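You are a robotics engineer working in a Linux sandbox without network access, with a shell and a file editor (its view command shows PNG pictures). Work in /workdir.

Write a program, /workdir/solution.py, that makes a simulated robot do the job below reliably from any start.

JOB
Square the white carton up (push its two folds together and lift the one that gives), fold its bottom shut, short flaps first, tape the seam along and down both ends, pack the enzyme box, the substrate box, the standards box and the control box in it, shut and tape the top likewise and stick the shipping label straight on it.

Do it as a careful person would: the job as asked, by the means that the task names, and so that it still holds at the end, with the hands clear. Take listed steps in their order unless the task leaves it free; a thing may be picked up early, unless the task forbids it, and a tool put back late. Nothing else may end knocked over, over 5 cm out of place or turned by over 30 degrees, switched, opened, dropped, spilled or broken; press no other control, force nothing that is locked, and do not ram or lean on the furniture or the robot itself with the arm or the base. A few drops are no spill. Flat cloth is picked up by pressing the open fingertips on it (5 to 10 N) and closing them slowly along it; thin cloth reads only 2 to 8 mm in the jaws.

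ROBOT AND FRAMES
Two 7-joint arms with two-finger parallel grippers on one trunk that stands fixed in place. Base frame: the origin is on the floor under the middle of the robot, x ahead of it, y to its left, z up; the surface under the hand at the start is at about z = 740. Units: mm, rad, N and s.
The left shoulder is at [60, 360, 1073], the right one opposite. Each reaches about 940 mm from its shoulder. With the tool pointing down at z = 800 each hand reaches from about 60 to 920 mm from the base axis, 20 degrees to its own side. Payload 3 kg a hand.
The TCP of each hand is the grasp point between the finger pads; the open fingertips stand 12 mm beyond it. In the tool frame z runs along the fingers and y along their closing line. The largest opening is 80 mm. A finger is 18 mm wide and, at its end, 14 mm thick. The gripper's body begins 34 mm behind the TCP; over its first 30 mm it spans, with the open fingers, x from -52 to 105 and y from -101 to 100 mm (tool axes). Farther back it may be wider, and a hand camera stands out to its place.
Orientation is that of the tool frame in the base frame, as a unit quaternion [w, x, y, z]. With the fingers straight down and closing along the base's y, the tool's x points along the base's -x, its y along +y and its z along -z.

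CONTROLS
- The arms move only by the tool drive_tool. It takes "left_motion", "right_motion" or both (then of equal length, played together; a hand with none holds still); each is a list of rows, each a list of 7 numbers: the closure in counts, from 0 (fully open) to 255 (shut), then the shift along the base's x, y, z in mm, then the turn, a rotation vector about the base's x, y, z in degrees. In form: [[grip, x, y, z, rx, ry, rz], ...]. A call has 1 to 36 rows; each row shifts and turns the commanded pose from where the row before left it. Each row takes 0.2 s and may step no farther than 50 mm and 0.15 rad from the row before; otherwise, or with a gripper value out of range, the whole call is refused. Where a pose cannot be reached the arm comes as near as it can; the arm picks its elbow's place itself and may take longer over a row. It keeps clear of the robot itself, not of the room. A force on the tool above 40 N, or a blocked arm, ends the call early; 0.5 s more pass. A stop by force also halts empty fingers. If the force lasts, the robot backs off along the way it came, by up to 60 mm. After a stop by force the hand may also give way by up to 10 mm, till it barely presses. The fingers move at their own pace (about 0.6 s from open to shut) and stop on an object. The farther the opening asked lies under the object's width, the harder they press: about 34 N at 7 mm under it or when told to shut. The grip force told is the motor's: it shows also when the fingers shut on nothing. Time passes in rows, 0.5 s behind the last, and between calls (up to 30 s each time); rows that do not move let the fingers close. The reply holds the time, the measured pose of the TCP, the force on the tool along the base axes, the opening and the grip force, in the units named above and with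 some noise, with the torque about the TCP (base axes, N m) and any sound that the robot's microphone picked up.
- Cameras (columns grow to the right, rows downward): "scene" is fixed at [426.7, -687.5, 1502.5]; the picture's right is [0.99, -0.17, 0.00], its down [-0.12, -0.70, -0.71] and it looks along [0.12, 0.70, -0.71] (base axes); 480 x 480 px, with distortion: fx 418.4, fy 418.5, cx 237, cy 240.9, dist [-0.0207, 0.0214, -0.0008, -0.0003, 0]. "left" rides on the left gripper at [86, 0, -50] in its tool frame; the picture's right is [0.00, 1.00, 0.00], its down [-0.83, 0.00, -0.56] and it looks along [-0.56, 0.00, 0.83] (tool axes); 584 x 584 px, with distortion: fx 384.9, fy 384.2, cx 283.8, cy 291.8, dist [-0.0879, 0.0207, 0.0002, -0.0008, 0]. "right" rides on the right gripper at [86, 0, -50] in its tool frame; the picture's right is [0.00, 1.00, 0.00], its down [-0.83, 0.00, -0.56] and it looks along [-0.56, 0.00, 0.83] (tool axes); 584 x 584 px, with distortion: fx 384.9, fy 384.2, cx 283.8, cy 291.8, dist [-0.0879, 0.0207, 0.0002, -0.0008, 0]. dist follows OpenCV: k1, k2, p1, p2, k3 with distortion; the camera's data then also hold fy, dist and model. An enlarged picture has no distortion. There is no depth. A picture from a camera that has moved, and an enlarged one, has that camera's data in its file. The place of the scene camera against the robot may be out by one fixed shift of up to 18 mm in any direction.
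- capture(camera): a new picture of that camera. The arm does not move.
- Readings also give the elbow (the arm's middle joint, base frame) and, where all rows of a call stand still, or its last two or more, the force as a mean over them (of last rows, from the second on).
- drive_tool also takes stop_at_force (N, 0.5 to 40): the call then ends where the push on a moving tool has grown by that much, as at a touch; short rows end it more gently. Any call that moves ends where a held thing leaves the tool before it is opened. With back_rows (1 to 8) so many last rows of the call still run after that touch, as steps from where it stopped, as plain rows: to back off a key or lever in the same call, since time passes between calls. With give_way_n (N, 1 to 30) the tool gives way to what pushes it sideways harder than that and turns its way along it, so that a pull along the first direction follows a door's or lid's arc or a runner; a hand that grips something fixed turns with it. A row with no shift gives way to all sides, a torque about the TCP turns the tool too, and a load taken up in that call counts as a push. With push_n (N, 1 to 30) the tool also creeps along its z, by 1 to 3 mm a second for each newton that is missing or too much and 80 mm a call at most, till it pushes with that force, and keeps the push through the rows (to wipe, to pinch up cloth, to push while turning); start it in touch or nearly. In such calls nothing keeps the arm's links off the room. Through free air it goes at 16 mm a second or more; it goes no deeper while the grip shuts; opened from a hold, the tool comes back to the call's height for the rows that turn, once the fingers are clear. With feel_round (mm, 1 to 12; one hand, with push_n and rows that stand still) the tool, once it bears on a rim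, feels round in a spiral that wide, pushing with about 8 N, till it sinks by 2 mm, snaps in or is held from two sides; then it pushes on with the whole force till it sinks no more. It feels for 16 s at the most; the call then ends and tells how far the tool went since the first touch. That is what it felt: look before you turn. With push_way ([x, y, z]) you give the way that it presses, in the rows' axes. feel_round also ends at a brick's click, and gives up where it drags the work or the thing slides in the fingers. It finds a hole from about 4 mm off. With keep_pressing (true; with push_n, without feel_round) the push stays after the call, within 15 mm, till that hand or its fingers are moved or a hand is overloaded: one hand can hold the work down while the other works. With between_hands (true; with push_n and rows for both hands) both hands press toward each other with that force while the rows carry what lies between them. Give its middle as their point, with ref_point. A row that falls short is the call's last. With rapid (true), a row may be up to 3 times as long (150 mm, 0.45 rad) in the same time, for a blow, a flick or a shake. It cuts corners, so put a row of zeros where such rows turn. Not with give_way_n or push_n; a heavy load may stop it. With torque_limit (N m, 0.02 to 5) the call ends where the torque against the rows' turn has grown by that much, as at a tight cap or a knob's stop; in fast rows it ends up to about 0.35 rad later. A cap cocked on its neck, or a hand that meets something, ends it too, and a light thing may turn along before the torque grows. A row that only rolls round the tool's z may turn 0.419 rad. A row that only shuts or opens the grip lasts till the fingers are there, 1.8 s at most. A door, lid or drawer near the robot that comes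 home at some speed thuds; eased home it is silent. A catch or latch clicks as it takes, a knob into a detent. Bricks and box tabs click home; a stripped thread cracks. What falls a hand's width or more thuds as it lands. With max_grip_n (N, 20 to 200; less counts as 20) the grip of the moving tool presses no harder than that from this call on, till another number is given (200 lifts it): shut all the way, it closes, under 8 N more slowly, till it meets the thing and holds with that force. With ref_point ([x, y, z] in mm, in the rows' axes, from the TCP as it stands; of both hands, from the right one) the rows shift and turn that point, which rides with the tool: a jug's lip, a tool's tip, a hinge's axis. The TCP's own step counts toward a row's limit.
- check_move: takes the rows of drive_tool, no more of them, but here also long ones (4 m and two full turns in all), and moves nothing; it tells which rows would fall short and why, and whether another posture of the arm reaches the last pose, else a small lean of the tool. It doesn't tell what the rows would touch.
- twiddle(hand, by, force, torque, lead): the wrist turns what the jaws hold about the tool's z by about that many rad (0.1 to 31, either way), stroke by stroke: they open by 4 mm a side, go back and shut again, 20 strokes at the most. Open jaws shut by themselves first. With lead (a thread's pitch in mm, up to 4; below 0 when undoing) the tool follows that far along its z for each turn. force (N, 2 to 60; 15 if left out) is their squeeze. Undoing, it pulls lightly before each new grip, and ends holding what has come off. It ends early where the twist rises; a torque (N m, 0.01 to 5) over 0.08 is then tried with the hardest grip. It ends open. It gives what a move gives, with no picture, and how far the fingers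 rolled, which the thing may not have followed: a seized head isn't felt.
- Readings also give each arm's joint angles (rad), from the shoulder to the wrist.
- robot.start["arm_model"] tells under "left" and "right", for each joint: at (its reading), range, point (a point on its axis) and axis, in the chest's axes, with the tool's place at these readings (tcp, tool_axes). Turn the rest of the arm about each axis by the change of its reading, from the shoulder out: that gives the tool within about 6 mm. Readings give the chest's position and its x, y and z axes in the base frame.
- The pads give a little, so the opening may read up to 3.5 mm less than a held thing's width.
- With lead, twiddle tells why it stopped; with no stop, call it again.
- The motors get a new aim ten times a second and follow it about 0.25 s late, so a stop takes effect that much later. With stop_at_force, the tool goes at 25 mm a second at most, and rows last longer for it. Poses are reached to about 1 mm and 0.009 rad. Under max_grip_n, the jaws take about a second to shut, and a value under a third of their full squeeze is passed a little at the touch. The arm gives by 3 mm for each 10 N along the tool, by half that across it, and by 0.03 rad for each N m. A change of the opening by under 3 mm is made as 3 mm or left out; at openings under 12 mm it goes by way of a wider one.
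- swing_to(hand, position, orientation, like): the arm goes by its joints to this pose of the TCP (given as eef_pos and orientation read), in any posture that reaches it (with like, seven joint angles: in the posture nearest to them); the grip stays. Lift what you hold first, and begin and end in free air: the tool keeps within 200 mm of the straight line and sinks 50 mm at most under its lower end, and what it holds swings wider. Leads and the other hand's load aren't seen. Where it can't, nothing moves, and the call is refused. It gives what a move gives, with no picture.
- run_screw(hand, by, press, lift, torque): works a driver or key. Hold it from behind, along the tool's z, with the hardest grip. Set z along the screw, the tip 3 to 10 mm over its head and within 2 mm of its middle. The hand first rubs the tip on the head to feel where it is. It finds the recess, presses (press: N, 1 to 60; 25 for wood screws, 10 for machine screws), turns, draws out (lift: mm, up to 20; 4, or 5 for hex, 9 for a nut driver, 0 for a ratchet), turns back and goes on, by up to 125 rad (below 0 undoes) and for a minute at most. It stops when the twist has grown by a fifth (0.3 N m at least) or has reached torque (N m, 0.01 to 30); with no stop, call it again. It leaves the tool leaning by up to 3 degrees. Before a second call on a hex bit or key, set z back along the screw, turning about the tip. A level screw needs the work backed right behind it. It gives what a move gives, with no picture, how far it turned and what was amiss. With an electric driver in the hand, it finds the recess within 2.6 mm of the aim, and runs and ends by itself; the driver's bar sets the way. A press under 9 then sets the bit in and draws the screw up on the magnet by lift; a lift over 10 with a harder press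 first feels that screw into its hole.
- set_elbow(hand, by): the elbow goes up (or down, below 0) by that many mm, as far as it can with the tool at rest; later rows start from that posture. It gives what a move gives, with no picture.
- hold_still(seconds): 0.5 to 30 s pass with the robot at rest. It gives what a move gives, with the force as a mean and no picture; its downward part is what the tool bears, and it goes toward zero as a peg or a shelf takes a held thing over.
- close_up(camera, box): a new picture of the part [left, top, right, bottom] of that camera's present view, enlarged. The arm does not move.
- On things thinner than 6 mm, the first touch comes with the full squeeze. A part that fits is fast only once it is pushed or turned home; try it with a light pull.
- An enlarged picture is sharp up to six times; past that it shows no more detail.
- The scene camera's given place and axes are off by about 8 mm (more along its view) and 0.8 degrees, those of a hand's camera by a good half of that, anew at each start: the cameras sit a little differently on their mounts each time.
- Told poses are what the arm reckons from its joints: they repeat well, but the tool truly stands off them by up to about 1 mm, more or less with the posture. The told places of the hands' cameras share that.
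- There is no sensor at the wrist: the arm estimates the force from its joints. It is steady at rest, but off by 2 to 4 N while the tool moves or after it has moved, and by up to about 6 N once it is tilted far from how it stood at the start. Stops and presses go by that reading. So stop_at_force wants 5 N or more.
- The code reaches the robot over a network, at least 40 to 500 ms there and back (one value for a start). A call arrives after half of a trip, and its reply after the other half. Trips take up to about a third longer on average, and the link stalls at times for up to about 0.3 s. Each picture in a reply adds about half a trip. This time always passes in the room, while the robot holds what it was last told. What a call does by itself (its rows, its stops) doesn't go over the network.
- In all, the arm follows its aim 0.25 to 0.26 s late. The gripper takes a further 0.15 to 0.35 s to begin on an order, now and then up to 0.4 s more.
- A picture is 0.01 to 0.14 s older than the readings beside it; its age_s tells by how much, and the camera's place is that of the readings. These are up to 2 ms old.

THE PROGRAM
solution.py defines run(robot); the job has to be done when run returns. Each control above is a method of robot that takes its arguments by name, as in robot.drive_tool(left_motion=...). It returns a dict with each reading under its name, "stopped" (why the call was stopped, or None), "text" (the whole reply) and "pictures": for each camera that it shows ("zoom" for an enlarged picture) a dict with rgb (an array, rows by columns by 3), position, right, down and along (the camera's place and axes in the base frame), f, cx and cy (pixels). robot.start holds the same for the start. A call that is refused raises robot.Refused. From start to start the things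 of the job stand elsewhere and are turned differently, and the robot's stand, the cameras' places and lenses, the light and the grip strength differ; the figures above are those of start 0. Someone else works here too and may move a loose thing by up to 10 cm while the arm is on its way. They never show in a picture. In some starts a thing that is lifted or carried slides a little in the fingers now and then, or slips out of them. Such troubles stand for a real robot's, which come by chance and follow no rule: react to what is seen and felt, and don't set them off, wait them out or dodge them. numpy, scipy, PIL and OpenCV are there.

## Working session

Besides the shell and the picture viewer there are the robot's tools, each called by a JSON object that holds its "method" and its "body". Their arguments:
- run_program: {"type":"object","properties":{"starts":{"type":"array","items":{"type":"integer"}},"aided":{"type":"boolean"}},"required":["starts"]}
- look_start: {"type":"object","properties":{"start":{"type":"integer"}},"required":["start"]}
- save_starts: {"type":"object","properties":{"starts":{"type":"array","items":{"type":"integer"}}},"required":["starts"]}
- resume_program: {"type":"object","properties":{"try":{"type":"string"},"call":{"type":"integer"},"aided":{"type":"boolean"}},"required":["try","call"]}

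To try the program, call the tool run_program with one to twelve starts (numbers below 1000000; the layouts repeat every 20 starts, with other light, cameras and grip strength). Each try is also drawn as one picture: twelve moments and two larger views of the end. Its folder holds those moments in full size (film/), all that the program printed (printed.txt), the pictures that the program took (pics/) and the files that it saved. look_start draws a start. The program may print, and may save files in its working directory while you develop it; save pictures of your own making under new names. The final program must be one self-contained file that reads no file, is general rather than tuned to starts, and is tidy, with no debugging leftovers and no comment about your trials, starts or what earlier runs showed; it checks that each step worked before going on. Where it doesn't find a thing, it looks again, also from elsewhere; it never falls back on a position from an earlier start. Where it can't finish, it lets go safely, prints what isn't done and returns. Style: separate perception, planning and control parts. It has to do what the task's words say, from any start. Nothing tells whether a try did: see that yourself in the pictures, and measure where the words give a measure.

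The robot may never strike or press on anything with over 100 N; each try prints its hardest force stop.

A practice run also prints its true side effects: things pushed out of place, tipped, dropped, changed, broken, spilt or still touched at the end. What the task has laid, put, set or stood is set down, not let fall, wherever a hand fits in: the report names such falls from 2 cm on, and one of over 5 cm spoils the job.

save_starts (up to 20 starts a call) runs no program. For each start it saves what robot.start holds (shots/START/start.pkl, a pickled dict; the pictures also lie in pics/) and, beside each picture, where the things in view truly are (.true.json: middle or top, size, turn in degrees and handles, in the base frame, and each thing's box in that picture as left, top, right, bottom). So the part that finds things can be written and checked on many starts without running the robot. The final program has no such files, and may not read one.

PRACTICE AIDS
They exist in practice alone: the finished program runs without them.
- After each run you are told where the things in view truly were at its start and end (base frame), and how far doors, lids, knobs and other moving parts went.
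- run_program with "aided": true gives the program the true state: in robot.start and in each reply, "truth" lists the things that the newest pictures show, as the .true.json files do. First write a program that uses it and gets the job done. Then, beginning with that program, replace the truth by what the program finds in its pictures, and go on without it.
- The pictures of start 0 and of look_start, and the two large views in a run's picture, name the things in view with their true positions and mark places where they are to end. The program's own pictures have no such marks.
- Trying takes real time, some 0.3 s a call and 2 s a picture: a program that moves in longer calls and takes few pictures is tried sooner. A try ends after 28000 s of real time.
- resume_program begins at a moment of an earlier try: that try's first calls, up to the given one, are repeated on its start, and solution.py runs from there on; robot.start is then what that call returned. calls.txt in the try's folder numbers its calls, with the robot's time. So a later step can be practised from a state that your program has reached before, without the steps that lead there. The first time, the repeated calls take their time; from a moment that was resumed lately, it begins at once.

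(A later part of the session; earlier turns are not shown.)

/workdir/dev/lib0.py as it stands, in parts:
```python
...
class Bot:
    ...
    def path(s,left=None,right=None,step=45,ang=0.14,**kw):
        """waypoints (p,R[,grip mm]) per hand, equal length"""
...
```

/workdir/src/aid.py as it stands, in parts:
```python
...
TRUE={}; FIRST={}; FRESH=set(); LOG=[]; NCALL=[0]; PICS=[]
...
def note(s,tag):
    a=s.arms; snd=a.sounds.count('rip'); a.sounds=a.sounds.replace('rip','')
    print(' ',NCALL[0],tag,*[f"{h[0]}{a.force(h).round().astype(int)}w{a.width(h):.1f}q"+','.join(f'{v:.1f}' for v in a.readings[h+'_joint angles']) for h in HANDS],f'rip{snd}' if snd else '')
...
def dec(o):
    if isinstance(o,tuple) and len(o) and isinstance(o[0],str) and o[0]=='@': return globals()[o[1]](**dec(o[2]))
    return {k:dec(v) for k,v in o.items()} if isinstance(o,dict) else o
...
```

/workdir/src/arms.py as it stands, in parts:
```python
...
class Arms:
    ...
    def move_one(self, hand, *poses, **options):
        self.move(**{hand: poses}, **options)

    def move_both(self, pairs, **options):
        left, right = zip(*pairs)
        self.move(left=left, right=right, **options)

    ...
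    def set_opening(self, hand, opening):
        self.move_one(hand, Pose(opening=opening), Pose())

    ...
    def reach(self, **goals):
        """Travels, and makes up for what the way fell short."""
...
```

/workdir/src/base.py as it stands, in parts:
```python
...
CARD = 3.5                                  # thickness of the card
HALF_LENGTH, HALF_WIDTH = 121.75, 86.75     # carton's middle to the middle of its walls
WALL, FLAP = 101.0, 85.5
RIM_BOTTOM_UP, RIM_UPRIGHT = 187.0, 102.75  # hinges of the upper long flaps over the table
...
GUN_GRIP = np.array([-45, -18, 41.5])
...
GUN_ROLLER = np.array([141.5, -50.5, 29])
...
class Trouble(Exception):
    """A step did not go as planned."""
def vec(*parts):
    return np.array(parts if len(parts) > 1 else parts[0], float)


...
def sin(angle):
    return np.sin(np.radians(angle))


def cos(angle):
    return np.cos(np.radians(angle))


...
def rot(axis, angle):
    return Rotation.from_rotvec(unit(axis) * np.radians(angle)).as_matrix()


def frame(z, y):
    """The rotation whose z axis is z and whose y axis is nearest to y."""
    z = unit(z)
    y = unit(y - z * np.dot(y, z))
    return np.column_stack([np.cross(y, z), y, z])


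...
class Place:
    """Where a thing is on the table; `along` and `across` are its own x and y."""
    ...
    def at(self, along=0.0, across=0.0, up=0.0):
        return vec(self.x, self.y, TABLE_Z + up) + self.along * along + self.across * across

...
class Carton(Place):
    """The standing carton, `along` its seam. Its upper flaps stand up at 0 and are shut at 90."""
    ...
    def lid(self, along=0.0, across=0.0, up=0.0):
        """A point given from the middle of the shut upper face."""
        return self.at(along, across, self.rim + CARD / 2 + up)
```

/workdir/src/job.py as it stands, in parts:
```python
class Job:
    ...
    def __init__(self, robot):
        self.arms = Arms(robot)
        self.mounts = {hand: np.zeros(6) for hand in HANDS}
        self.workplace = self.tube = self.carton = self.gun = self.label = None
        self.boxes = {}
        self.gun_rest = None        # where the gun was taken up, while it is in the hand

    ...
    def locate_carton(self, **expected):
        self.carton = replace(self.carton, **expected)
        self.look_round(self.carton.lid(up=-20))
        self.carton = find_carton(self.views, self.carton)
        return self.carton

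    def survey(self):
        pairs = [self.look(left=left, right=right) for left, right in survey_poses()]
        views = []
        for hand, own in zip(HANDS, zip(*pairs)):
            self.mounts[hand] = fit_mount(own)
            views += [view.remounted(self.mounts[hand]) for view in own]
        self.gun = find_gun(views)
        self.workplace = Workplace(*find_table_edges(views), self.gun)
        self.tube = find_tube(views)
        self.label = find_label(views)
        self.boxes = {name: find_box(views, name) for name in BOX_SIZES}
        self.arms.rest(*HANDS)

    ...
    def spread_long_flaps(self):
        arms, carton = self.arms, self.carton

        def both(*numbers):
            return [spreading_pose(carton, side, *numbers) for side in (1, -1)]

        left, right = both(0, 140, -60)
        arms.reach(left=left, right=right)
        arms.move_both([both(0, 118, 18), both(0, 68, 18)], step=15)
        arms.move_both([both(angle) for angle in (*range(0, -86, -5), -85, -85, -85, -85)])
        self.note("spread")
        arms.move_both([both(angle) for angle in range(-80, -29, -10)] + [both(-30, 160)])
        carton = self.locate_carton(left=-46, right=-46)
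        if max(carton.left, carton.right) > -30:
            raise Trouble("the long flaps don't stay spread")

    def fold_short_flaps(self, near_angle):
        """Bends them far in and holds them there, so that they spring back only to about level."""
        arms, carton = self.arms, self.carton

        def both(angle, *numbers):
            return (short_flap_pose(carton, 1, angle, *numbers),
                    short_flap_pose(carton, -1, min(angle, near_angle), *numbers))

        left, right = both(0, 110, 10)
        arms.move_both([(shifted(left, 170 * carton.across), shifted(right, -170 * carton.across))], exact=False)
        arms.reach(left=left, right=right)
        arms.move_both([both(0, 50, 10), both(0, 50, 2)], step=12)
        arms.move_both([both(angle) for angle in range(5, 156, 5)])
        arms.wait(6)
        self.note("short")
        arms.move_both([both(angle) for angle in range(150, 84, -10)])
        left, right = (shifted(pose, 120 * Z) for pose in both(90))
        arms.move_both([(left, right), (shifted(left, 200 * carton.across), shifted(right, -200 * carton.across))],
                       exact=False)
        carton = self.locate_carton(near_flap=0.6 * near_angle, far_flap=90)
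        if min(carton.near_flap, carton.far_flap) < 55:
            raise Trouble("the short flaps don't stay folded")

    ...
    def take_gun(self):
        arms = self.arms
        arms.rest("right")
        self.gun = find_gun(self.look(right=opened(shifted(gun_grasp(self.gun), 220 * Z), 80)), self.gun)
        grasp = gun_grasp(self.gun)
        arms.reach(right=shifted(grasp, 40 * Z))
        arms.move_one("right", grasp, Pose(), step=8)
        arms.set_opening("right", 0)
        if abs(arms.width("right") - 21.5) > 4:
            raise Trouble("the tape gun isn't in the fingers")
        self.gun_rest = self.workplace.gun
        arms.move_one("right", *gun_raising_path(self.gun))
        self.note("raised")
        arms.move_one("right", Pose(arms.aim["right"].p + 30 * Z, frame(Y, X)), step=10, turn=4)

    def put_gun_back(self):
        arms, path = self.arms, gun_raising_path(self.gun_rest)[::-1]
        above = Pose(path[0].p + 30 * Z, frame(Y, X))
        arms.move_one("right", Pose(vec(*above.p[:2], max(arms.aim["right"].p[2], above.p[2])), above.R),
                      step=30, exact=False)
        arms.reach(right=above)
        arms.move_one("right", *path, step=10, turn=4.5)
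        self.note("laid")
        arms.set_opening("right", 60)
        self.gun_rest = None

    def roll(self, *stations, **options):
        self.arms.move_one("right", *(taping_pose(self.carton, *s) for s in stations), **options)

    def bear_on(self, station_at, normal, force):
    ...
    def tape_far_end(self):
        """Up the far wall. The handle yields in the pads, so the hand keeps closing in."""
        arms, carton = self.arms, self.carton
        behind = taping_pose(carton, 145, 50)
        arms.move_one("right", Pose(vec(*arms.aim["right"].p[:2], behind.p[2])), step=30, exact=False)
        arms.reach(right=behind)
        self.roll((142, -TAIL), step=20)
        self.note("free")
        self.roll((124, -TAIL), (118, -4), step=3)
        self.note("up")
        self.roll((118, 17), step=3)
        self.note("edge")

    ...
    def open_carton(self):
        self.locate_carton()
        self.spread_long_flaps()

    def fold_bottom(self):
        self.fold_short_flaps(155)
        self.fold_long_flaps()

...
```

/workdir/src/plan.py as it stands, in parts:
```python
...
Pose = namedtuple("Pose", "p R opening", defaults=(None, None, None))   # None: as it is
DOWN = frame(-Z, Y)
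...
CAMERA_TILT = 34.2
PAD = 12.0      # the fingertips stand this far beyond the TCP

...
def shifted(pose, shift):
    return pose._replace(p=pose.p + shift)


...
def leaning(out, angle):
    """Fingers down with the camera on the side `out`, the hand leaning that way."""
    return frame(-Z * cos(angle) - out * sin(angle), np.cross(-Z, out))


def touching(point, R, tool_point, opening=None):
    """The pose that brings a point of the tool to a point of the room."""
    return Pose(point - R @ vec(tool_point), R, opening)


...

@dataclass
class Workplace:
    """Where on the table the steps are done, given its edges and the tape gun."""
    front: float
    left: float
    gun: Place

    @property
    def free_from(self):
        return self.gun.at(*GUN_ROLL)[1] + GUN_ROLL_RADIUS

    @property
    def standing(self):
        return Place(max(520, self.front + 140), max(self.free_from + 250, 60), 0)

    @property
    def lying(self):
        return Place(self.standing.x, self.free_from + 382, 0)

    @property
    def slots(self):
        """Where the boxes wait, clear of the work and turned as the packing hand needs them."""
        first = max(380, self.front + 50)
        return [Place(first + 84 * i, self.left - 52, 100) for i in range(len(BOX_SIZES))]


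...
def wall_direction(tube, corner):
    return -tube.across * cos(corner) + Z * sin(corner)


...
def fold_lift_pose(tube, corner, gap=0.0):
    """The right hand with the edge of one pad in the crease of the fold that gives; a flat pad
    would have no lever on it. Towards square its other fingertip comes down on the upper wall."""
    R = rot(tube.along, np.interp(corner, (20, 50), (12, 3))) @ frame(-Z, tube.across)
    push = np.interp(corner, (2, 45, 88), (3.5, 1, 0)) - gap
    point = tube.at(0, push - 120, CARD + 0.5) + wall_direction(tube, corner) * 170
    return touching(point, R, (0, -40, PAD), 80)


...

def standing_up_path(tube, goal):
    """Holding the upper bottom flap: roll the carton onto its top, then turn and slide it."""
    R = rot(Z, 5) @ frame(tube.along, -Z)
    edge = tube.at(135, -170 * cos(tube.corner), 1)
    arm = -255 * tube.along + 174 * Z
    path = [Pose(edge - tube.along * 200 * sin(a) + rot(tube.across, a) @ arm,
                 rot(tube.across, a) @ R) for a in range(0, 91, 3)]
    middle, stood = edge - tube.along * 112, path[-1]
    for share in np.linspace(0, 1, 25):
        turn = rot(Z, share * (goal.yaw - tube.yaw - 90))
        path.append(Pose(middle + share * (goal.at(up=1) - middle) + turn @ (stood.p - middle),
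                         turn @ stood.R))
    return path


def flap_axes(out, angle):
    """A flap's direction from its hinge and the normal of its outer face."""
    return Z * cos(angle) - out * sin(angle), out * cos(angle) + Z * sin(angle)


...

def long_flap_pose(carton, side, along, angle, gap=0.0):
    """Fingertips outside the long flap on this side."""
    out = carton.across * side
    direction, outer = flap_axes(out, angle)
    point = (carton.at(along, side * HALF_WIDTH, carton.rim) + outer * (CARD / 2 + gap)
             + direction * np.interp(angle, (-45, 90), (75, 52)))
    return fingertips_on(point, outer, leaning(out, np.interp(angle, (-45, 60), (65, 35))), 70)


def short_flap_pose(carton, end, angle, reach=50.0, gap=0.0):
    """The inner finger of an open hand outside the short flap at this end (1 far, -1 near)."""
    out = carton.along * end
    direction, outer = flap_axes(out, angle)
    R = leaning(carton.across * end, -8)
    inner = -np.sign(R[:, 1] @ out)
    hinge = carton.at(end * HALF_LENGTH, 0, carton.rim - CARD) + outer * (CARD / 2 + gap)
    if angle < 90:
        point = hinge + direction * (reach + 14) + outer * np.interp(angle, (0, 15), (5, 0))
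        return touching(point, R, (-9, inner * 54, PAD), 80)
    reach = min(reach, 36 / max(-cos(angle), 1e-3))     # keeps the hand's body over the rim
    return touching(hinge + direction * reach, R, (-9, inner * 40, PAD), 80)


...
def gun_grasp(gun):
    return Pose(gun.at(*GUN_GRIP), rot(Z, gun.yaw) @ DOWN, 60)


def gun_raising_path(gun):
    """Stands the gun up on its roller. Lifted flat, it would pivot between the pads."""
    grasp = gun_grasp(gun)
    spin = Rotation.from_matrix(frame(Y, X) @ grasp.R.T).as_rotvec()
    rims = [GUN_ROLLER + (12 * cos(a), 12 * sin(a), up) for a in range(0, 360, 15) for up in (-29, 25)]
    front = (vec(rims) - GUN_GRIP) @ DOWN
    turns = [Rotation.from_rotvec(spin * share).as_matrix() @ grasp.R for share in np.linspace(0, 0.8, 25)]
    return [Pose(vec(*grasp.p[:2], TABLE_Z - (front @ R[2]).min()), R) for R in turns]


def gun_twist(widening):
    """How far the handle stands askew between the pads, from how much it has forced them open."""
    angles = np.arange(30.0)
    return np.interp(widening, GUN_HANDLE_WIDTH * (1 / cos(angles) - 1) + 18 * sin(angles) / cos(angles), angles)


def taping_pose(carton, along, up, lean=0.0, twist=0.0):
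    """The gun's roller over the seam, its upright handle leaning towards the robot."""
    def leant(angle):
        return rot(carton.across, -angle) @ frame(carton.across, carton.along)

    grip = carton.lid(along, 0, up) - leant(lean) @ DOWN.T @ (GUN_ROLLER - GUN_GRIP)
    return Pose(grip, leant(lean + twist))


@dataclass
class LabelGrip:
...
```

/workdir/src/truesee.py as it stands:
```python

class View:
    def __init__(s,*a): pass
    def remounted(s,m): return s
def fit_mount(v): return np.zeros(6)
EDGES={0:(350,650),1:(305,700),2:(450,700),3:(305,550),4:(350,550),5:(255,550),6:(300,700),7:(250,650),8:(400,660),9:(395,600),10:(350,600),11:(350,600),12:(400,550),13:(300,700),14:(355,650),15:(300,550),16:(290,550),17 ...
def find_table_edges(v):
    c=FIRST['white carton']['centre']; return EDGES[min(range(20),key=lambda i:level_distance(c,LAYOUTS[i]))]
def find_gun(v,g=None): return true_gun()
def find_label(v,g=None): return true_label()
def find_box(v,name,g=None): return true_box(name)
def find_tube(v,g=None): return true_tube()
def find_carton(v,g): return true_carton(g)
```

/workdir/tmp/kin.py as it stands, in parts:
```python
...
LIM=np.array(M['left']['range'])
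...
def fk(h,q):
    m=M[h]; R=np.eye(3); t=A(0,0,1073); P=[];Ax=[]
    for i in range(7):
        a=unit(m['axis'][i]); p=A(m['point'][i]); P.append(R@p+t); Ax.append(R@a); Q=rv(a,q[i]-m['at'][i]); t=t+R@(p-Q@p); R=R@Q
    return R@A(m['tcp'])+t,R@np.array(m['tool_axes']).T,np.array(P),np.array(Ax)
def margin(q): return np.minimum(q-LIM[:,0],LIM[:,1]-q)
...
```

{"method": "resume_program", "body": {"try": "055_start7", "call": 151, "aided": true}}

```text
start 7: the program ran to its end; ended at 717 s after 124 calls; force stops 0; side effects: kit carton left top is still touched; picture: runs/063_start7/film.png
truly, at the start (base frame, mm): white carton middle [389.0, 288.0, 742.0], turned -55.0 degrees; enzyme box middle [615.0, 343.0, 758.0], turned 159.0 degrees; white carton inside top [352.0, 263.0, 828.0], turned -55.0 degrees; substrate box middle [471.0, 537.0, 759.0], turned -115.0 degrees; standards box middle [368.0, 502.0, 757.0], turned -23.0 degrees; control box middle [667.0, 467.0, 756.0], turned -80.0 degrees; shipping label middle [435.0, -408.0, 815.0], turned -112.0 degrees; white carton back bottom flap middle [410.0, 95.0, 752.0], turned to 0.0 degrees (shut 90.0, open 0.0); white carton back wall middle [487.0, 150.0, 752.0], turned to 178.0 degrees (shut 90.0, open 0.0); blue tape gun middle [482.0, -205.0, 769.0], turned 6.0 degrees; white carton left top flap middle [442.0, 369.0, 749.0], turned to 0.0 degrees (shut 90.0, open 0.0); white carton back top flap middle [563.0, 204.0, 752.0], turned to 0.0 degrees (shut 90.0, open 0.0); white carton left wall middle [369.0, 317.0, 749.0], turned to 2.0 degrees (shut 90.0, open 0.0); white carton front top flap middle [465.0, 342.0, 742.0], turned to 0.0 degrees (shut 90.0, open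 0.0); leaflet middle [809.0, 53.0, 873.0], turned -91.0 degrees; white carton front bottom flap middle [312.0, 234.0, 742.0], turned to 0.0 degrees (shut 90.0, open 0.0)
truly, at the end (base frame, mm): white carton middle [514.0, 200.0, 794.0], turned 1.0 degrees; enzyme box middle [478.0, 90.0, 766.0], turned -91.0 degrees; white carton inside top [516.0, 113.0, 748.0], turned 1.0 degrees; substrate box middle [464.0, 599.0, 759.0], turned -80.0 degrees; standards box middle [380.0, 597.0, 757.0], turned 100.0 degrees; control box middle [632.0, 598.0, 756.0], turned -80.0 degrees; shipping label middle [435.0, -408.0, 815.0], turned -112.0 degrees; white carton back bottom flap middle [523.0, 70.0, 742.0], turned to 90.2 degrees (shut 90.0, open 0.0); white carton front bottom flap middle [515.0, 157.0, 743.0], turned to 90.2 degrees (shut 90.0, open 0.0); white carton right bottom flap middle [598.0, 114.0, 746.0], turned to 90.0 degrees (shut 90.0, open 0.0); white carton back wall middle [524.0, 26.0, 792.0], turned to 92.3 degrees (shut 90.0, open 0.0); white carton left bottom flap middle [440.0, 113.0, 746.0], turned to 90.0 degrees (shut 90.0, open 0.0); white carton right wall middle [641.0, 116.0, 793.0], turned to 87.7 degrees (shut 90.0, open 0.0); white carton left wall middle [397.0, 110.0, 793.0], turned to 87.7 degrees (shut 90.0, open 0.0); white carton back top flap middle [525.0, -5.0, 873.0], turned to -45.1 degrees (shut 90.0, open 0.0); white carton right top flap middle [641.0, 115.0, 883.0], turned to 0.2 degrees (shut 90.0, open 0.0)
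truly, parts that move: white carton back bottom flap turns from 90 (shut) to 0 (open) degrees: 0 at the start, 0 to 90.3 on the way, 90.2 at the end; white carton back wall turns from 90 (shut) to 0 (open) degrees: 178 at the start, 92.3 to 178 on the way, 92.3 at the end; white carton left top flap turns from 90 (shut) to 0 (open) degrees: 0 at the start, 0 to 0 on the way, -0 at the end; white carton back top flap turns from 90 (shut) to 0 (open) degrees: 0 at the start, -86.6 to 1.4 on the way, -45.1 at the end; white carton left wall turns from 90 (shut) to 0 (open) degrees: 2 at the start, 2 to 87.7 on the way, 87.7 at the end; white carton front top flap turns from 90 (shut) to 0 (open) degrees: 0 at the start, -87.2 to 0.7 on the way, -45.2 at the end; white carton front bottom flap turns from 90 (shut) to 0 (open) degrees: 0 at the start, 0 to 90.3 on the way, 90.2 at the end; white carton left bottom flap turns from 90 (shut) to 0 (open) degrees: 90.9 at the start, 90 to 90.9 on the way, 90 at the end
tape1 152 422.4
  156 saw 518.0 112.5 -0.3 187.0 52.8 52.8 91.7 90.9
  swing 163 right [-0.8, -0.5, 0.6, 2.4, 0.3, 1.1, -0.4]
  169 raised l[-2  1 20]w43.3q0.4,-0.1,0.1,2.7,-0.3,0.4,0.8 r[-1  0 -6]w21.8q-0.5,0.2,0.4,2.5,1.1,1.5,0.3 
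  173 free l[-4  1 20]w43.3q0.4,-0.1,0.1,2.7,-0.3,0.4,0.8 r[ 0  2 -6]w21.8q-0.1,0.7,0.7,1.5,1.5,0.9,0.9 
       518.2 112.4 -0.2 187
  176 up l[-4  1 19]w43.3q0.4,-0.1,0.1,2.7,-0.3,0.4,0.8 r[ 3  0 -6]w23.0q-0.1,0.6,0.7,1.6,1.5,0.9,0.9 rip3
  177 edge l[-4  1 20]w43.3q0.4,-0.1,0.1,2.7,-0.3,0.4,0.8 r[ 0  0 -6]w21.8q-0.1,0.6,0.7,1.6,1.5,0.9,1.0 
  183 top 11 l[-3  1 19]w43.3q0.4,-0.1,0.1,2.7,-0.3,0.4,0.8 r[2 0 3]w21.8q-0.1,0.7,0.7,1.5,1.5,0.9,1.2 rip1
  184 top l[-2  1 19]w43.3q0.4,-0.1,0.1,2.7,-0.3,0.4,0.8 r[1 1 2]w21.8q-0.2,0.5,0.8,1.8,1.6,0.9,1.0 rip2
  187 end l[0 2 1]w43.7q0.3,-0.5,-0.3,2.9,-0.3,0.5,0.2 r[ 0  1 -6]w21.8q-0.3,-0.0,0.9,2.3,2.1,1.1,0.9 rip4
  194 round l[-5  4 17]w79.6q0.6,0.3,-0.2,2.1,0.1,0.8,0.4 r[ 0  0 -6]w21.8q-0.1,-0.3,1.3,2.8,2.8,1.3,-1.0 
  212 wall -121 l[ 0  2 13]w79.6q0.6,0.3,-0.2,2.1,0.1,0.8,0.4 r[-6  0 -6]w21.8q-0.2,-0.2,1.4,2.8,2.7,1.3,-1.0 rip1
  213 near wall l[ 2  2 13]w79.6q0.6,0.3,-0.2,2.1,0.1,0.8,0.4 r[-8  1 -4]w21.8q-0.7,-0.3,1.9,2.8,2.7,1.4,-1.1 rip2
       533.0 111.0 1.0 187.
  heard 222 snap
  222 cut 29 l[ 2  2 13]w79.6q0.6,0.3,-0.2,2.1,0.1,0.8,0.4 r[-1  1 -5]w22.2q-0.9,0.6,1.8,2.5,2.2,0.7,-0.4 
  229 laid l[-2  1  0]w79.6q0.4,0.0,-0.3,2.2,0.0,0.9,0.1 r[1 0 0]w21.8q-0.4,0.4,0.6,2.6,-0.8,0.3,0.8 
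  234 saw 531.2 111.5 0.8 187.0 90.3 90.3 91.6 90.8
flip 235 611.9
  238 squeeze l[-2 12  2]w80.0q1.9,-1.1,-2.0,2.4,0.4,0.5,-2.2 r[-1 -9 -3]w80.0q-0.8,1.4,1.2,2.3,0.1,0.1,-1.8 
open2 242 640.2
  swing 247 left [1.9, 1.1, -2.2, 2.4, 1.0, 1.7, -1.9]
  247 saw 520.5 112.5 0.2 102.8 0.4 0.7 -0.0 0.2
  250 spread l[-2 -2  6]w59.7q0.9,0.2,-0.7,2.5,0.6,0.5,-1.9 r[0 2 4]w60.1q-0.3,0.5,0.8,2.2,-0.5,0.5,-0.7 
  255 saw 520.0 112.0 0.4 102.8 -45.3 -45.1 -0.0 0.2
enzyme 256 671.4
  swing 259 right [-1.2, -0.6, 0.9, 2.4, 0.5, 1.2, -0.6]
  270 down l[0 3 1]w44.1q0.9,0.7,-0.4,1.9,0.1,1.2,-1.2 r[1 0 0]w80.0q-0.1,-0.4,-0.0,2.4,-0.0,1.1,-0.2 
TROUBLE 272 the arm stopped: stopped in row 20 (left hand): the arm was blocked (forearm on something outside); the commanded pose is now the measured one
  272  l[1 2 0]w14.8q1.1,0.6,-0.5,2.1,-0.0,0.7,-0.9 r[1 0 0]w80.0q-0.1,-0.4,-0.0,2.4,-0.0,1.1,-0.2
```

```bash
cd /workdir && cat > tmp/fore.py <<'E'
import sys; sys.path.insert(0,'/workdir/tmp')
import kin
exec(open('/workdir/src/base.py').read()+open('/workdir/src/plan.py').read())
np.set_printoptions(precision=2,suppress=True,linewidth=200)
def ikq3(h,P,q,q3):
    def f(x):
        qq=np.r_[x[:2],q3,x[2:]]; t,Q,_,_=kin.fk(h,qq); return np.r_[(P.p-t)/300,Rotation.from_matrix(P.R@Q.T).as_rotvec()]
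    r=optimize.least_squares(f,np.delete(vec(q),2)); return np.r_[r.x[:2],q3,r.x[2:]],np.abs(r.fun).max()
def panel_d(Pts,o,e1,l1,e2,l2):
    d=Pts-o; a=np.clip(d@e1,-l1,l1); b=np.clip(d@e2,0,l2); return np.linalg.norm(d-np.outer(a,e1)-np.outer(b,e2),axis=1)
def link5(h,q):
    t,Q,P,Ax=kin.fk(h,q); a5,a6=Ax[4],Ax[5]; c=P[5]+a6*((P[4]-P[5])@a6); back=a5*np.sign(a5@(P[3]-c))
    return c,a6,back
def clear(c,q):
    w,a6,back=link5('left',q); S=vec([w-a6*o+back*b for o,b in((0,0),(45,0),(85,0),(85,50),(75,100))]); r=vec(50,50,50,40,35)
    near=(panel_d(S,c.at(-HALF_LENGTH,0,99),c.across,85,Z,85.5)-r).min()
    right=(panel_d(S,c.at(0,-HALF_WIDTH,103),c.along,120,flap_axes(-c.across,-45)[0],85.5)-r).min()
    return round(near),round(right)
if __name__=='__main__':
  print(kin.LIM.T)
  for cx,cy in((520,112),(462,112),(590,60)):
    c=Carton(cx,cy,0)
    for (al,ac,up,ln) in((4,0,40,20),(-6,36,40,36),(-6,36,40,30),(6,30,34,35),(6,0,36,22)):
        P=Pose(c.at(al,ac,up),leaning(c.across,-ln)); o=[]
        for q3 in(-.5,-.25,0,.25,.5,.8):
            q,e=ikq3('left',P,(.5,.6,0,2,-.5,1,-.6),q3); o.append(clear(c,q))
        print((cx,cy),(al,ac,up,ln),o,q)
  for cx,cy,rim in((520,112,187),(462,112,103),(462,60,103),(590,60,103)):
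    c=Carton(cx,cy,0,rim); print(cx,cy,rim)
    for q3 in(0,.4,.8,1.2):
        q=(0,.7,.7,1.5,1.5,.9,.9); o=[]
        for st in((142,-43,0),(45,9,-10),(-113,9,-8),(-139,9,25),(-135,-9,55),(-135,-43,68),(-135,-43,80),(-135,-43,35)):
            q,e=ikq3('right',taping_pose(c,*st),q,q3); m=kin.margin(q); o.append(f'{m.min():.2f}j{m.argmin()+1}'+('!' if e>1e-3 else ''))
        print('  ',q3,*o,q)
E
python3 tmp/fore.py
```

```text
[[-2.86 -1.73 -2.86  0.1  -2.86 -0.58 -3.65]
 [ 2.86  1.73  2.86  3.04  2.86  3.12  2.08]]
(520, 112) (4, 0, 40, 20) [(-6, 39), (1, 58), (7, 73), (12, 85), (17, 96), (22, 107)] [-0.22  0.76  0.8   2.06 -1.03  1.03 -0.3 ]
(520, 112) (-6, 36, 40, 36) [(-21, 34), (-12, 50), (-5, 61), (1, 71), (6, 80), (13, 89)] [-0.17  0.79  0.8   2.03 -1.11  1.32 -0.24]
(520, 112) (-6, 36, 40, 30) [(-14, 48), (-5, 65), (1, 77), (6, 87), (11, 97), (17, 107)] [-0.22  0.75  0.8   2.08 -1.09  1.19 -0.26]
(520, 112) (6, 30, 34, 35) [(-27, 25), (-17, 42), (-9, 54), (-3, 65), (4, 74), (11, 83)] [-0.16  0.83  0.8   1.98 -1.12  1.32 -0.25]
(520, 112) (6, 0, 36, 22) [(-11, 32), (-4, 51), (3, 66), (8, 78), (13, 89), (19, 100)] [-0.2   0.78  0.8   2.04 -1.05  1.07 -0.29]
(462, 112) (4, 0, 40, 20) [(-1, 50), (5, 68), (11, 82), (16, 93), (21, 104), (27, 115)] [-0.21  0.65  0.8   2.23 -1.    0.94 -0.22]
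(462, 112) (-6, 36, 40, 36) [(-15, 45), (-6, 60), (0, 71), (6, 80), (12, 88), (19, 97)] [-0.15  0.69  0.8   2.19 -1.06  1.24 -0.16]
(462, 112) (-6, 36, 40, 30) [(-8, 60), (0, 75), (6, 87), (11, 96), (16, 104), (22, 114)] [-0.2   0.65  0.8   2.25 -1.04  1.11 -0.19]
(462, 112) (6, 30, 34, 35) [(-20, 36), (-11, 52), (-3, 64), (4, 73), (10, 82), (18, 91)] [-0.15  0.73  0.8   2.15 -1.08  1.25 -0.17]
(462, 112) (6, 0, 36, 22) [(-7, 43), (1, 62), (7, 76), (12, 87), (17, 97), (24, 108)] [-0.19  0.68  0.8   2.21 -1.02  0.99 -0.21]
(590, 60) (4, 0, 40, 20) [(-7, 32), (-2, 49), (4, 64), (9, 77), (13, 88), (18, 99)] [-0.1   0.95  0.8   1.71 -1.04  1.19 -0.39]
(590, 60) (-6, 36, 40, 36) [(-28, 21), (-19, 37), (-12, 50), (-6, 61), (0, 70), (6, 79)] [-0.04  0.99  0.8   1.67 -1.14  1.47 -0.34]
(590, 60) (-6, 36, 40, 30) [(-20, 36), (-11, 53), (-4, 67), (1, 78), (6, 88), (12, 98)] [-0.09  0.94  0.8   1.74 -1.1   1.34 -0.35]
(590, 60) (6, 30, 34, 35) [(-31, 13), (-25, 29), (-17, 43), (-10, 54), (-4, 63), (3, 72)] [-0.03  1.02  0.8   1.62 -1.15  1.47 -0.35]
(590, 60) (6, 0, 36, 22) [(-12, 24), (-7, 42), (-1, 57), (4, 70), (9, 80), (14, 91)] [-0.08  0.98  0.8   1.68 -1.06  1.23 -0.38]
520 112 187
   0 1.04j5 1.00j5 0.75j4 0.45j4 0.29j4 0.24j4 0.23j5 0.37j4 [ 0.88 -0.15  0.    2.66  2.35  1.1  -0.18]
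   0.4 1.05j2 1.04j7 0.75j4 0.44j4 0.28j4 0.24j4 0.24j4 0.37j4 [ 0.48 -0.17  0.4   2.67  2.36  1.14 -0.14]
   0.8 0.92j2 1.05j7 0.75j4 0.42j4 0.26j4 0.24j4 0.24j4 0.36j4 [ 0.08 -0.23  0.8   2.68  2.39  1.2  -0.08]
   1.2 0.66j2 0.94j2 0.75j4 0.37j5 0.21j5 0.23j4 0.25j4 0.33j4 [-0.31 -0.44  1.2   2.71  2.48  1.35  0.08]
462 112 103
   0 0.95j5 0.90j5 0.59j4 0.32j4 0.19j5 0.11j5 0.06j5 0.28j4 [ 0.98  0.02  0.    2.76  2.52  1.27 -0.4 ]
   0.4 1.05j2 1.00j5 0.59j4 0.31j4 0.18j5 0.16j5 0.17j5 0.28j4 [ 0.58  0.02  0.4   2.75  2.52  1.26 -0.4 ]
   0.8 0.90j2 1.07j4 0.60j4 0.30j4 0.18j5 0.24j5 0.29j4 0.28j4 [ 0.18  0.03  0.8   2.75  2.52  1.26 -0.41]
   1.2 0.59j2 0.87j2 0.61j4 0.28j4 0.16j5 0.34j4! 0.33j4! -0.39j5 [-0.79  2.    1.2   2.47  3.25  0.2  -2.85]
462 60 103
   0 1.01j5 0.96j4 0.48j4 0.19j4 0.06j4 0.09j4 0.12j4 0.15j4 [ 0.87 -0.08  0.    2.89  2.42  1.32 -0.39]
   0.4 1.10j2 0.96j4 0.49j4 0.17j4 0.06j4 0.10j4 0.13j4 0.15j4 [ 0.48 -0.09  0.4   2.89  2.43  1.34 -0.37]
   0.8 0.96j2 0.97j4 0.49j4 0.16j4 0.05j4 0.11j4 0.16j4 0.14j4 [ 0.1  -0.12  0.8   2.9   2.45  1.37 -0.34]
   1.2 0.64j2 0.95j2 0.49j4 0.12j4 0.04j4 0.18j4! 0.16j4! 0.13j4 [-0.27 -0.22  1.2   2.91  2.5   1.44 -0.26]
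590 60 103
   0 0.79j2 1.05j7 0.84j4 0.47j4 0.30j4 0.31j4 0.32j4 0.43j4 [ 0.61  0.13  0.    2.61  2.14  1.34 -0.27]
   0.4 0.75j2 1.03j2 0.85j4 0.47j4 0.31j4 0.32j4 0.34j4 0.43j4 [ 0.21  0.14  0.4   2.61  2.12  1.3  -0.29]
   0.8 0.62j2 0.89j2 0.86j4 0.47j4 0.31j4 0.34j4 0.37j4 0.44j4 [-0.19  0.18  0.8   2.6   2.09  1.24 -0.33]
   1.2 0.37j2 0.61j2 0.87j4 0.47j4 0.32j4 0.40j4 0.06j2! -0.97j5 [-0.84  1.81  1.2   2.29  3.84 -0.12 -3.3 ]
```

```bash
cd /workdir && cat > tmp/fore2.py <<'E'
from fore import *
def clear2(c,q,a):
    w,a6,back=link5('left',q); S=vec([w-a6*o+back*b for o,b in((0,0),(45,0),(85,0),(85,50),(75,100))]); r=vec(50,50,50,40,35)
    return round((panel_d(S,c.at(-HALF_LENGTH,0,99),c.across,85,flap_axes(-c.along,a)[0],85.5)-r).min())
c=Carton(590,60,0)
for q3 in(-.5,0,.4):
    P=Pose(c.at(6,30,34),leaning(c.across,-35)); q,e=ikq3('left',P,(.5,.6,0,2,-.5,1,-.6),q3); print(q3,[clear2(c,q,a) for a in(0,-15,-25,-35,-45,-55)],kin.fk('left',q)[2][3])
for cx,cy,rim in((462,112,103),(462,60,103),(462,112,187)):
  for yaw,tilt in((0,0),(0,20),(15,0),(-15,0)):
    c=Carton(cx,cy,yaw,rim); res=[]
    for q3 in(0,.4,.8,1.2):
        q=(0,.7,.7,1.5,1.5,.9,.9); o=[]
        for st in((142,-43,0),(45,9,-10),(-113,9,-8),(-139,9,25),(-135,-9,55),(-135,-43,68),(-135,-43,80),(-135,-43,35)):
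            P=taping_pose(c,*st); P=Pose(P.p,P.R@rot(Y,tilt))
            q,e=ikq3('right',P,q,q3); m=kin.margin(q); o.append((round(float(m.min()),2) if e<1e-3 else -9,int(m.argmin()+1)))
        res.append(min(o))
    print(cx,cy,rim,yaw,tilt,res,P.R[:,2])
E
cd tmp; python3 fore2.py
```

```text
-0.5 [-31, -16, -1, 13, 26, 36] [ 242.47  132.12 1219.4 ]
0 [-17, -4, 10, 24, 39, 51] [ 294.79  200.61 1234.64]
0.4 [-6, 7, 20, 34, 49, 62] [ 329.66  253.86 1223.6 ]
462 112 103 0 0 [(0.06, 5), (0.16, 5), (0.18, 5), (-9, 4)] [0. 1. 0.]
462 112 103 0 20 [(0.3, 4), (0.31, 4), (0.32, 4), (-9, 2)] [-0.2   0.94  0.28]
462 112 103 15 0 [(0.13, 4), (0.13, 4), (0.13, 4), (-9, 4)] [-0.26  0.97  0.  ]
462 112 103 -15 0 [(-0.41, 5), (-0.3, 5), (-0.26, 5), (-9, 5)] [ 0.26  0.97 -0.  ]
462 60 103 0 0 [(0.06, 4), (0.06, 4), (0.05, 4), (-9, 4)] [0. 1. 0.]
462 60 103 0 20 [(0.18, 4), (0.19, 4), (0.19, 4), (-9, 2)] [-0.2   0.94  0.28]
462 60 103 15 0 [(0.03, 4), (0.02, 4), (0.01, 4), (-9, 4)] [-0.26  0.97  0.  ]
462 60 103 -15 0 [(-0.39, 5), (-0.28, 5), (-0.25, 5), (-9, 5)] [ 0.26  0.97 -0.  ]
462 112 187 0 0 [(0.04, 5), (0.05, 5), (0.05, 5), (0.01, 5)] [0. 1. 0.]
462 112 187 0 20 [(0.25, 4), (0.24, 4), (0.23, 4), (0.21, 4)] [-0.2   0.94  0.28]
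462 112 187 15 0 [(0.05, 4), (0.04, 4), (0.03, 4), (0.01, 4)] [-0.26  0.97  0.  ]
462 112 187 -15 0 [(-0.41, 5), (-0.39, 5), (-0.35, 5), (-0.33, 5)] [ 0.26  0.97 -0.  ]
```

```bash
cd /workdir && python3 - <<'E'
s=open('/workdir/src/plan.py').read()
s=s.replace('''PAD = 12.0 ''','''HAND_ON_GUN = DOWN @ rot(Y, 20)
PAD = 12.0 ''')
s=s.replace('''    left: float
    gun: Place
''','''    left: float
    back: float
    gun: Place
''')
s=s.replace("given its edges and the tape gun","given its edges, the leaflet's foot and the gun")
s=s.replace('''        return Place(max(520, self.front + 140), max(self.free_from + 250, 60), 0)''','''        return Place(max(self.front + 137, np.clip(self.back - 250, 460, 520)), max(self.free_from + 250, 60), 0)''')
s=s.replace("return Place(self.standing.x, self.free_from + 382, 0)","return Place(max(self.front + 140, 520), self.free_from + 382, 0)")
s=s.replace("rot(Z, gun.yaw) @ DOWN, 60)","rot(Z, gun.yaw) @ HAND_ON_GUN, 60)")
a=s.index('def gun_raising_path'); b=s.index('def gun_twist')
s=s[:a]+'''def gun_raising_path(gun):
    """Stands the gun up on its roller before lifting it; held flat, it would pivot in the pads."""
    grip, lying = gun.at(*GUN_GRIP[:2]), rot(Z, gun.yaw)
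    spin = Rotation.from_matrix(frame(-Y, X) @ lying.T).as_rotvec()
    rims = vec([GUN_ROLLER + (12 * cos(a), 12 * sin(a), up) for a in range(0, 360, 15) for up in (-29, 25)])
    path = []
    for share in np.linspace(0, 1, 31):
        R = Rotation.from_rotvec(spin * share).as_matrix() @ lying
        height = np.interp(share, (0.8, 1), (0, 25)) - ((rims - GUN_GRIP) @ R[2]).min()
        path.append(Pose(grip + height * Z, R @ HAND_ON_GUN))
    return path


'''+s[b:]
a=s.index('    def leant(angle)'); b=s.index('@dataclass\nclass LabelGrip')
s=s[:a]+'''    def leant(angle):
        return rot(carton.across, -angle) @ frame(-carton.across, carton.along)

    grip = carton.lid(along, 0, up) - leant(lean) @ (GUN_ROLLER - GUN_GRIP)
    return Pose(grip, leant(lean + twist) @ HAND_ON_GUN)


'''+s[b:]
s=s.replace('''def long_flap_pose(''','''def near_flap_opening_pose(carton, angle, reach=68.0, gap=0.0):
    """The back of the shut right hand's finger inside the near flap."""
    direction, outer = flap_axes(-carton.along, angle)
    R = leaning(-carton.across, 8)
    point = carton.at(-HALF_LENGTH, -15, carton.rim - CARD) + direction * reach - outer * (CARD / 2 + gap)
    return touching(point, R, (0, -14 * np.sign(R[:, 1] @ carton.along), PAD), 0)


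def long_flap_pose(''')
s=s.replace('''        point = hinge + direction * (reach + 14) + outer * np.interp(angle, (0, 15), (5, 0))
''','''        point = hinge + direction * (reach + 14) + outer * np.interp(angle, (0, 15), (5, 0))
        if angle < 0:       # the flap leans out, so its edge bears on the finger's back
            point = hinge + direction * FLAP + out * 5 + (reach + 14 - FLAP) * Z
''')
open('/workdir/src/plan.py','w').write(s)

s=open('/workdir/src/job.py').read()
s=s.replace('''        arms.move_one("right", Pose(arms.aim["right"].p + 30 * Z, frame(Y, X)), step=10, turn=4)
''','')
s=s.replace('''        above = Pose(path[0].p + 30 * Z, frame(Y, X))
''','''        above = path[0]
''')
s=s.replace('''        self.arms.move_one("right", *(taping_pose(self.carton, *s) for s in stations), **options)
''','''        """Leads the roller through stations of (along, up, lean, twist), turning about it."""
        path = []
        for station in stations:
            station = np.pad(vec(station), (0, 4 - len(station)))
            count = int(abs(station[2] - self.station[2]) / 3) + 2
            path += [taping_pose(self.carton, *s) for s in np.linspace(self.station, station, count)[1:]]
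            self.station = station
        self.arms.move_one("right", *path, **options)
''')
s=s.replace('''        behind = taping_pose(carton, 145, 50)
''','''        self.station = vec(145, 50, 0, 0)
        behind = taping_pose(carton, *self.station)
''')
s=s.replace("        self.gun_rest = None        #","        self.station = None         # of the gun's roller on the carton\n        self.gun_rest = None        #")
s=s.replace('''    def fold_short_flaps(self, near_angle):''','''    def open_near_flap(self):
        """Bends it out of the packing arm's way, while the other hand holds the far flap."""
        arms, carton = self.arms, self.carton
        pinch = Pose(carton.at(HALF_LENGTH, 15, carton.rim + 68), leaning(carton.across, 8), 40)
        above = shifted(pinch, 50 * Z), near_flap_opening_pose(carton, 0, 115, 8)
        aside = shifted(above[0], 170 * carton.across), shifted(above[1], -170 * carton.across)
        arms.move_both([aside], exact=False)
        arms.reach(left=above[0], right=above[1])
        arms.move_both([(pinch, near_flap_opening_pose(carton, 0, 68, 8))], step=12)
        arms.set_opening("left", 0)
        angles = (*range(0, -76, -5), *[-75] * 5, -60, -45, -30)
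        arms.move_one("right", *(near_flap_opening_pose(carton, angle) for angle in angles))
        self.note("near flap")
        arms.set_opening("left", 40)
        arms.move_both([above, aside], exact=False)
        if self.locate_carton(near_flap=-40).near_flap > -25:
            raise Trouble("the near flap doesn't stay open")

    def fold_short_flaps(self, near_angle):''')
s=s.replace('''                    short_flap_pose(carton, -1, min(angle, near_angle), *numbers))
''','''                    short_flap_pose(carton, -1, min(angle + lag * np.interp(angle, (0, 90), (1, 0)), near_angle), *numbers))
''')
s=s.replace('''        arms, carton = self.arms, self.carton

        def both(angle, *numbers):''','''        arms, carton = self.arms, self.carton
        lag = min(carton.near_flap, 0)

        def both(angle, *numbers):''')
s=s.replace('''        self.spread_long_flaps()

''','''        self.spread_long_flaps()
        if self.carton.rim == RIM_UPRIGHT:
            self.open_near_flap()

''')
s=s.replace("Workplace(*find_table_edges(views), self.gun)","Workplace(*find_table_edges(views), find_leaflet_foot(views), self.gun)")
open('/workdir/src/job.py','w').write(s)
open('/workdir/src/truesee.py','a').write('''def find_leaflet_foot(v): return TRUE['leaflet']['centre'][0]-96.5 if 'leaflet' in TRUE else 900
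''')
s=open('/workdir/src/aid.py').read()
s=s.replace("return globals()[o[1]](**dec(o[2]))","return globals()[o[1]](**({'back':712} if o[1]=='Workplace' else {})|dec(o[2]))")
open('/workdir/src/aid.py','w').write(s)
E
./b true extra
```

```text
(no output)
```

{"method": "run_program", "body": {"starts": [7], "aided": true}}

```text
start 7: the program ran to its end; ended at 249 s after 92 calls; force stops 0; side effects: none; picture: runs/064_start7/film.png
truly, at the start (base frame, mm): white carton middle [389.0, 288.0, 742.0], turned -55.0 degrees; enzyme box middle [615.0, 343.0, 758.0], turned 159.0 degrees; white carton inside top [352.0, 263.0, 828.0], turned -55.0 degrees; substrate box middle [471.0, 537.0, 759.0], turned -115.0 degrees; standards box middle [368.0, 502.0, 757.0], turned -23.0 degrees; control box middle [667.0, 467.0, 756.0], turned -80.0 degrees; shipping label middle [435.0, -408.0, 815.0], turned -112.0 degrees; white carton back bottom flap middle [410.0, 95.0, 752.0], turned to 0.0 degrees (shut 90.0, open 0.0); white carton back wall middle [487.0, 150.0, 752.0], turned to 178.0 degrees (shut 90.0, open 0.0); blue tape gun middle [482.0, -205.0, 769.0], turned 6.0 degrees; white carton left top flap middle [442.0, 369.0, 749.0], turned to 0.0 degrees (shut 90.0, open 0.0); white carton back top flap middle [563.0, 204.0, 752.0], turned to 0.0 degrees (shut 90.0, open 0.0); white carton left wall middle [369.0, 317.0, 749.0], turned to 2.0 degrees (shut 90.0, open 0.0); white carton front top flap middle [465.0, 342.0, 742.0], turned to 0.0 degrees (shut 90.0, open 0.0); leaflet middle [809.0, 53.0, 873.0], turned -91.0 degrees; white carton front bottom flap middle [312.0, 234.0, 742.0], turned to 0.0 degrees (shut 90.0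, open 0.0)
truly, at the end (base frame, mm): white carton middle [522.0, 242.0, 742.0], turned -90.0 degrees; enzyme box middle [548.0, 596.0, 758.0], turned -80.0 degrees; white carton inside top [477.0, 242.0, 829.0], turned -90.0 degrees; substrate box middle [464.0, 599.0, 759.0], turned -80.0 degrees; standards box middle [381.0, 598.0, 757.0], turned 100.0 degrees; control box middle [633.0, 599.0, 756.0], turned -80.0 degrees; shipping label middle [435.0, -408.0, 815.0], turned -112.0 degrees; white carton back top flap middle [617.0, 85.0, 809.0], turned to 0.0 degrees (shut 90.0, open 0.0); white carton back wall middle [523.0, 84.0, 809.0], turned to 158.1 degrees (shut 90.0, open 0.0); leaflet middle [809.0, 53.0, 873.0], turned -91.0 degrees; white carton right top flap middle [613.0, 43.0, 774.0], turned to 0.0 degrees (shut 90.0, open 0.0); white carton right wall middle [523.0, 42.0, 774.0], turned to 21.9 degrees (shut 90.0, open 0.0); white carton left bottom flap middle [431.0, 283.0, 777.0], turned to 0.0 degrees (shut 90.0, open 0.0); white carton back bottom flap middle [429.0, 84.0, 809.0], turned to 0.1 degrees (shut 90.0, open 0.0); white carton left wall middle [521.0, 284.0, 777.0], turned to 21.9 degrees (shut 90.0, open 0.0); white carton left top flap middle [611.0, 285.0, 777.0], turned to 0.0 degrees (shut 90.0, open 0.0)
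truly, parts that move: white carton back bottom flap turns from 90 (shut) to 0 (open) degrees: 0 at the start, 0 to 0.1 on the way, 0.1 at the end; white carton back wall turns from 90 (shut) to 0 (open) degrees: 178 at the start, 98.3 to 178 on the way, 158.1 at the end; white carton left top flap turns from 90 (shut) to 0 (open) degrees: 0 at the start, 0 to 0 on the way, 0 at the end; white carton back top flap turns from 90 (shut) to 0 (open) degrees: 0 at the start, 0 to 0 on the way, 0 at the end; white carton left wall turns from 90 (shut) to 0 (open) degrees: 2 at the start, 2 to 81.7 on the way, 21.9 at the end; white carton front top flap turns from 90 (shut) to 0 (open) degrees: 0 at the start, 0 to 0.1 on the way, 0.1 at the end; white carton front bottom flap turns from 90 (shut) to 0 (open) degrees: 0 at the start, 0 to 0 on the way, -0 at the end; white carton right top flap turns from 90 (shut) to 0 (open) degrees: -0 at the start, -0 to -0 on the way, 0 at the end
survey 1 1.3
park 16 26.4
  39 slid l[3 1 6]w0.0q-0.5,0.6,0.3,2.0,-0.3,0.5,0.0 r[1 1 1]w80.0q0.0,-0.4,-0.2,2.4,-0.1,1.1,-0.1 
square 59 129.0
  63 saw 389.0 288.0 35.0 2.0
  66 drag l[-2  4  9]w59.7q-0.1,0.3,-0.0,2.9,-0.6,-0.0,1.1 r[ 0 -1  8]w59.7q0.7,0.9,0.1,1.6,-0.1,0.7,0.2 
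  72 saw 520.0 246.0 0.0 2.0
  75 down l[0 3 2]w49.9q-0.4,0.5,0.2,2.5,-0.5,0.2,-1.3 r[1 0 0]w80.0q0.5,0.6,0.1,2.2,0.4,0.3,0.2 
  79 press l[-2  0  0]w49.9q-1.3,0.8,1.0,2.4,-0.1,0.5,-1.9 r[1 0 1]w80.0q0.9,0.6,-0.1,1.6,0.1,1.0,0.8 
  82 over l[-2  2  0]w49.9q-2.3,0.3,1.9,2.3,-0.3,0.9,-1.7 r[0 0 0]w80.0q1.0,1.1,-0.0,0.9,0.0,1.2,0.9 
  swing 89 left [-2.2, 0.9, 2.2, 2.4, -0.6, 1.3, -0.9]
  89 saw 522.0 242.0 0.0 21.9
TROUBLE 89 the carton doesn't stand square
  89  l[-1  1  0]w80.0q0.8,-0.7,-0.8,2.4,-0.4,1.2,-1.1 r[2 0 0]w80.0q0.5,0.6,0.2,1.1,-0.0,1.4,-1.5
```

```bash
cd /workdir && python3 - <<'E'
s=open('/workdir/src/plan.py').read()
a=s.index('    R = rot(tube.along, np.interp(corner, (20, 50)'); b=s.index('def standing_up_path')
s=s[:a]+'''    R = rot(tube.along, np.interp(corner, (20, 60), (12, 9))) @ frame(-Z, tube.across)
    push = np.interp(corner, (2, 45, 88), (3.5, 1, -2)) - gap
    point = (tube.at(0, push - 120, np.interp(corner, (30, 70), (CARD + 0.5, -3)))
             + wall_direction(tube, corner) * 170)
    return touching(point, R, (0, -40, PAD), 80)


def upper_wall_pose(tube, corner, up):
    """That other fingertip on the upper wall."""
    R = rot(tube.along, np.interp(corner, (95, 110), (9, 0))) @ frame(-Z, tube.across)
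    point = tube.at(0, -43, 2 * CARD + up) + wall_direction(tube, corner) * 170
    return touching(point, R, (0, 40, PAD), 80)


'''+s[b:]
open('/workdir/src/plan.py','w').write(s)
E
./b true extra from 064 square
```

```text
resume 064_start7 59
```

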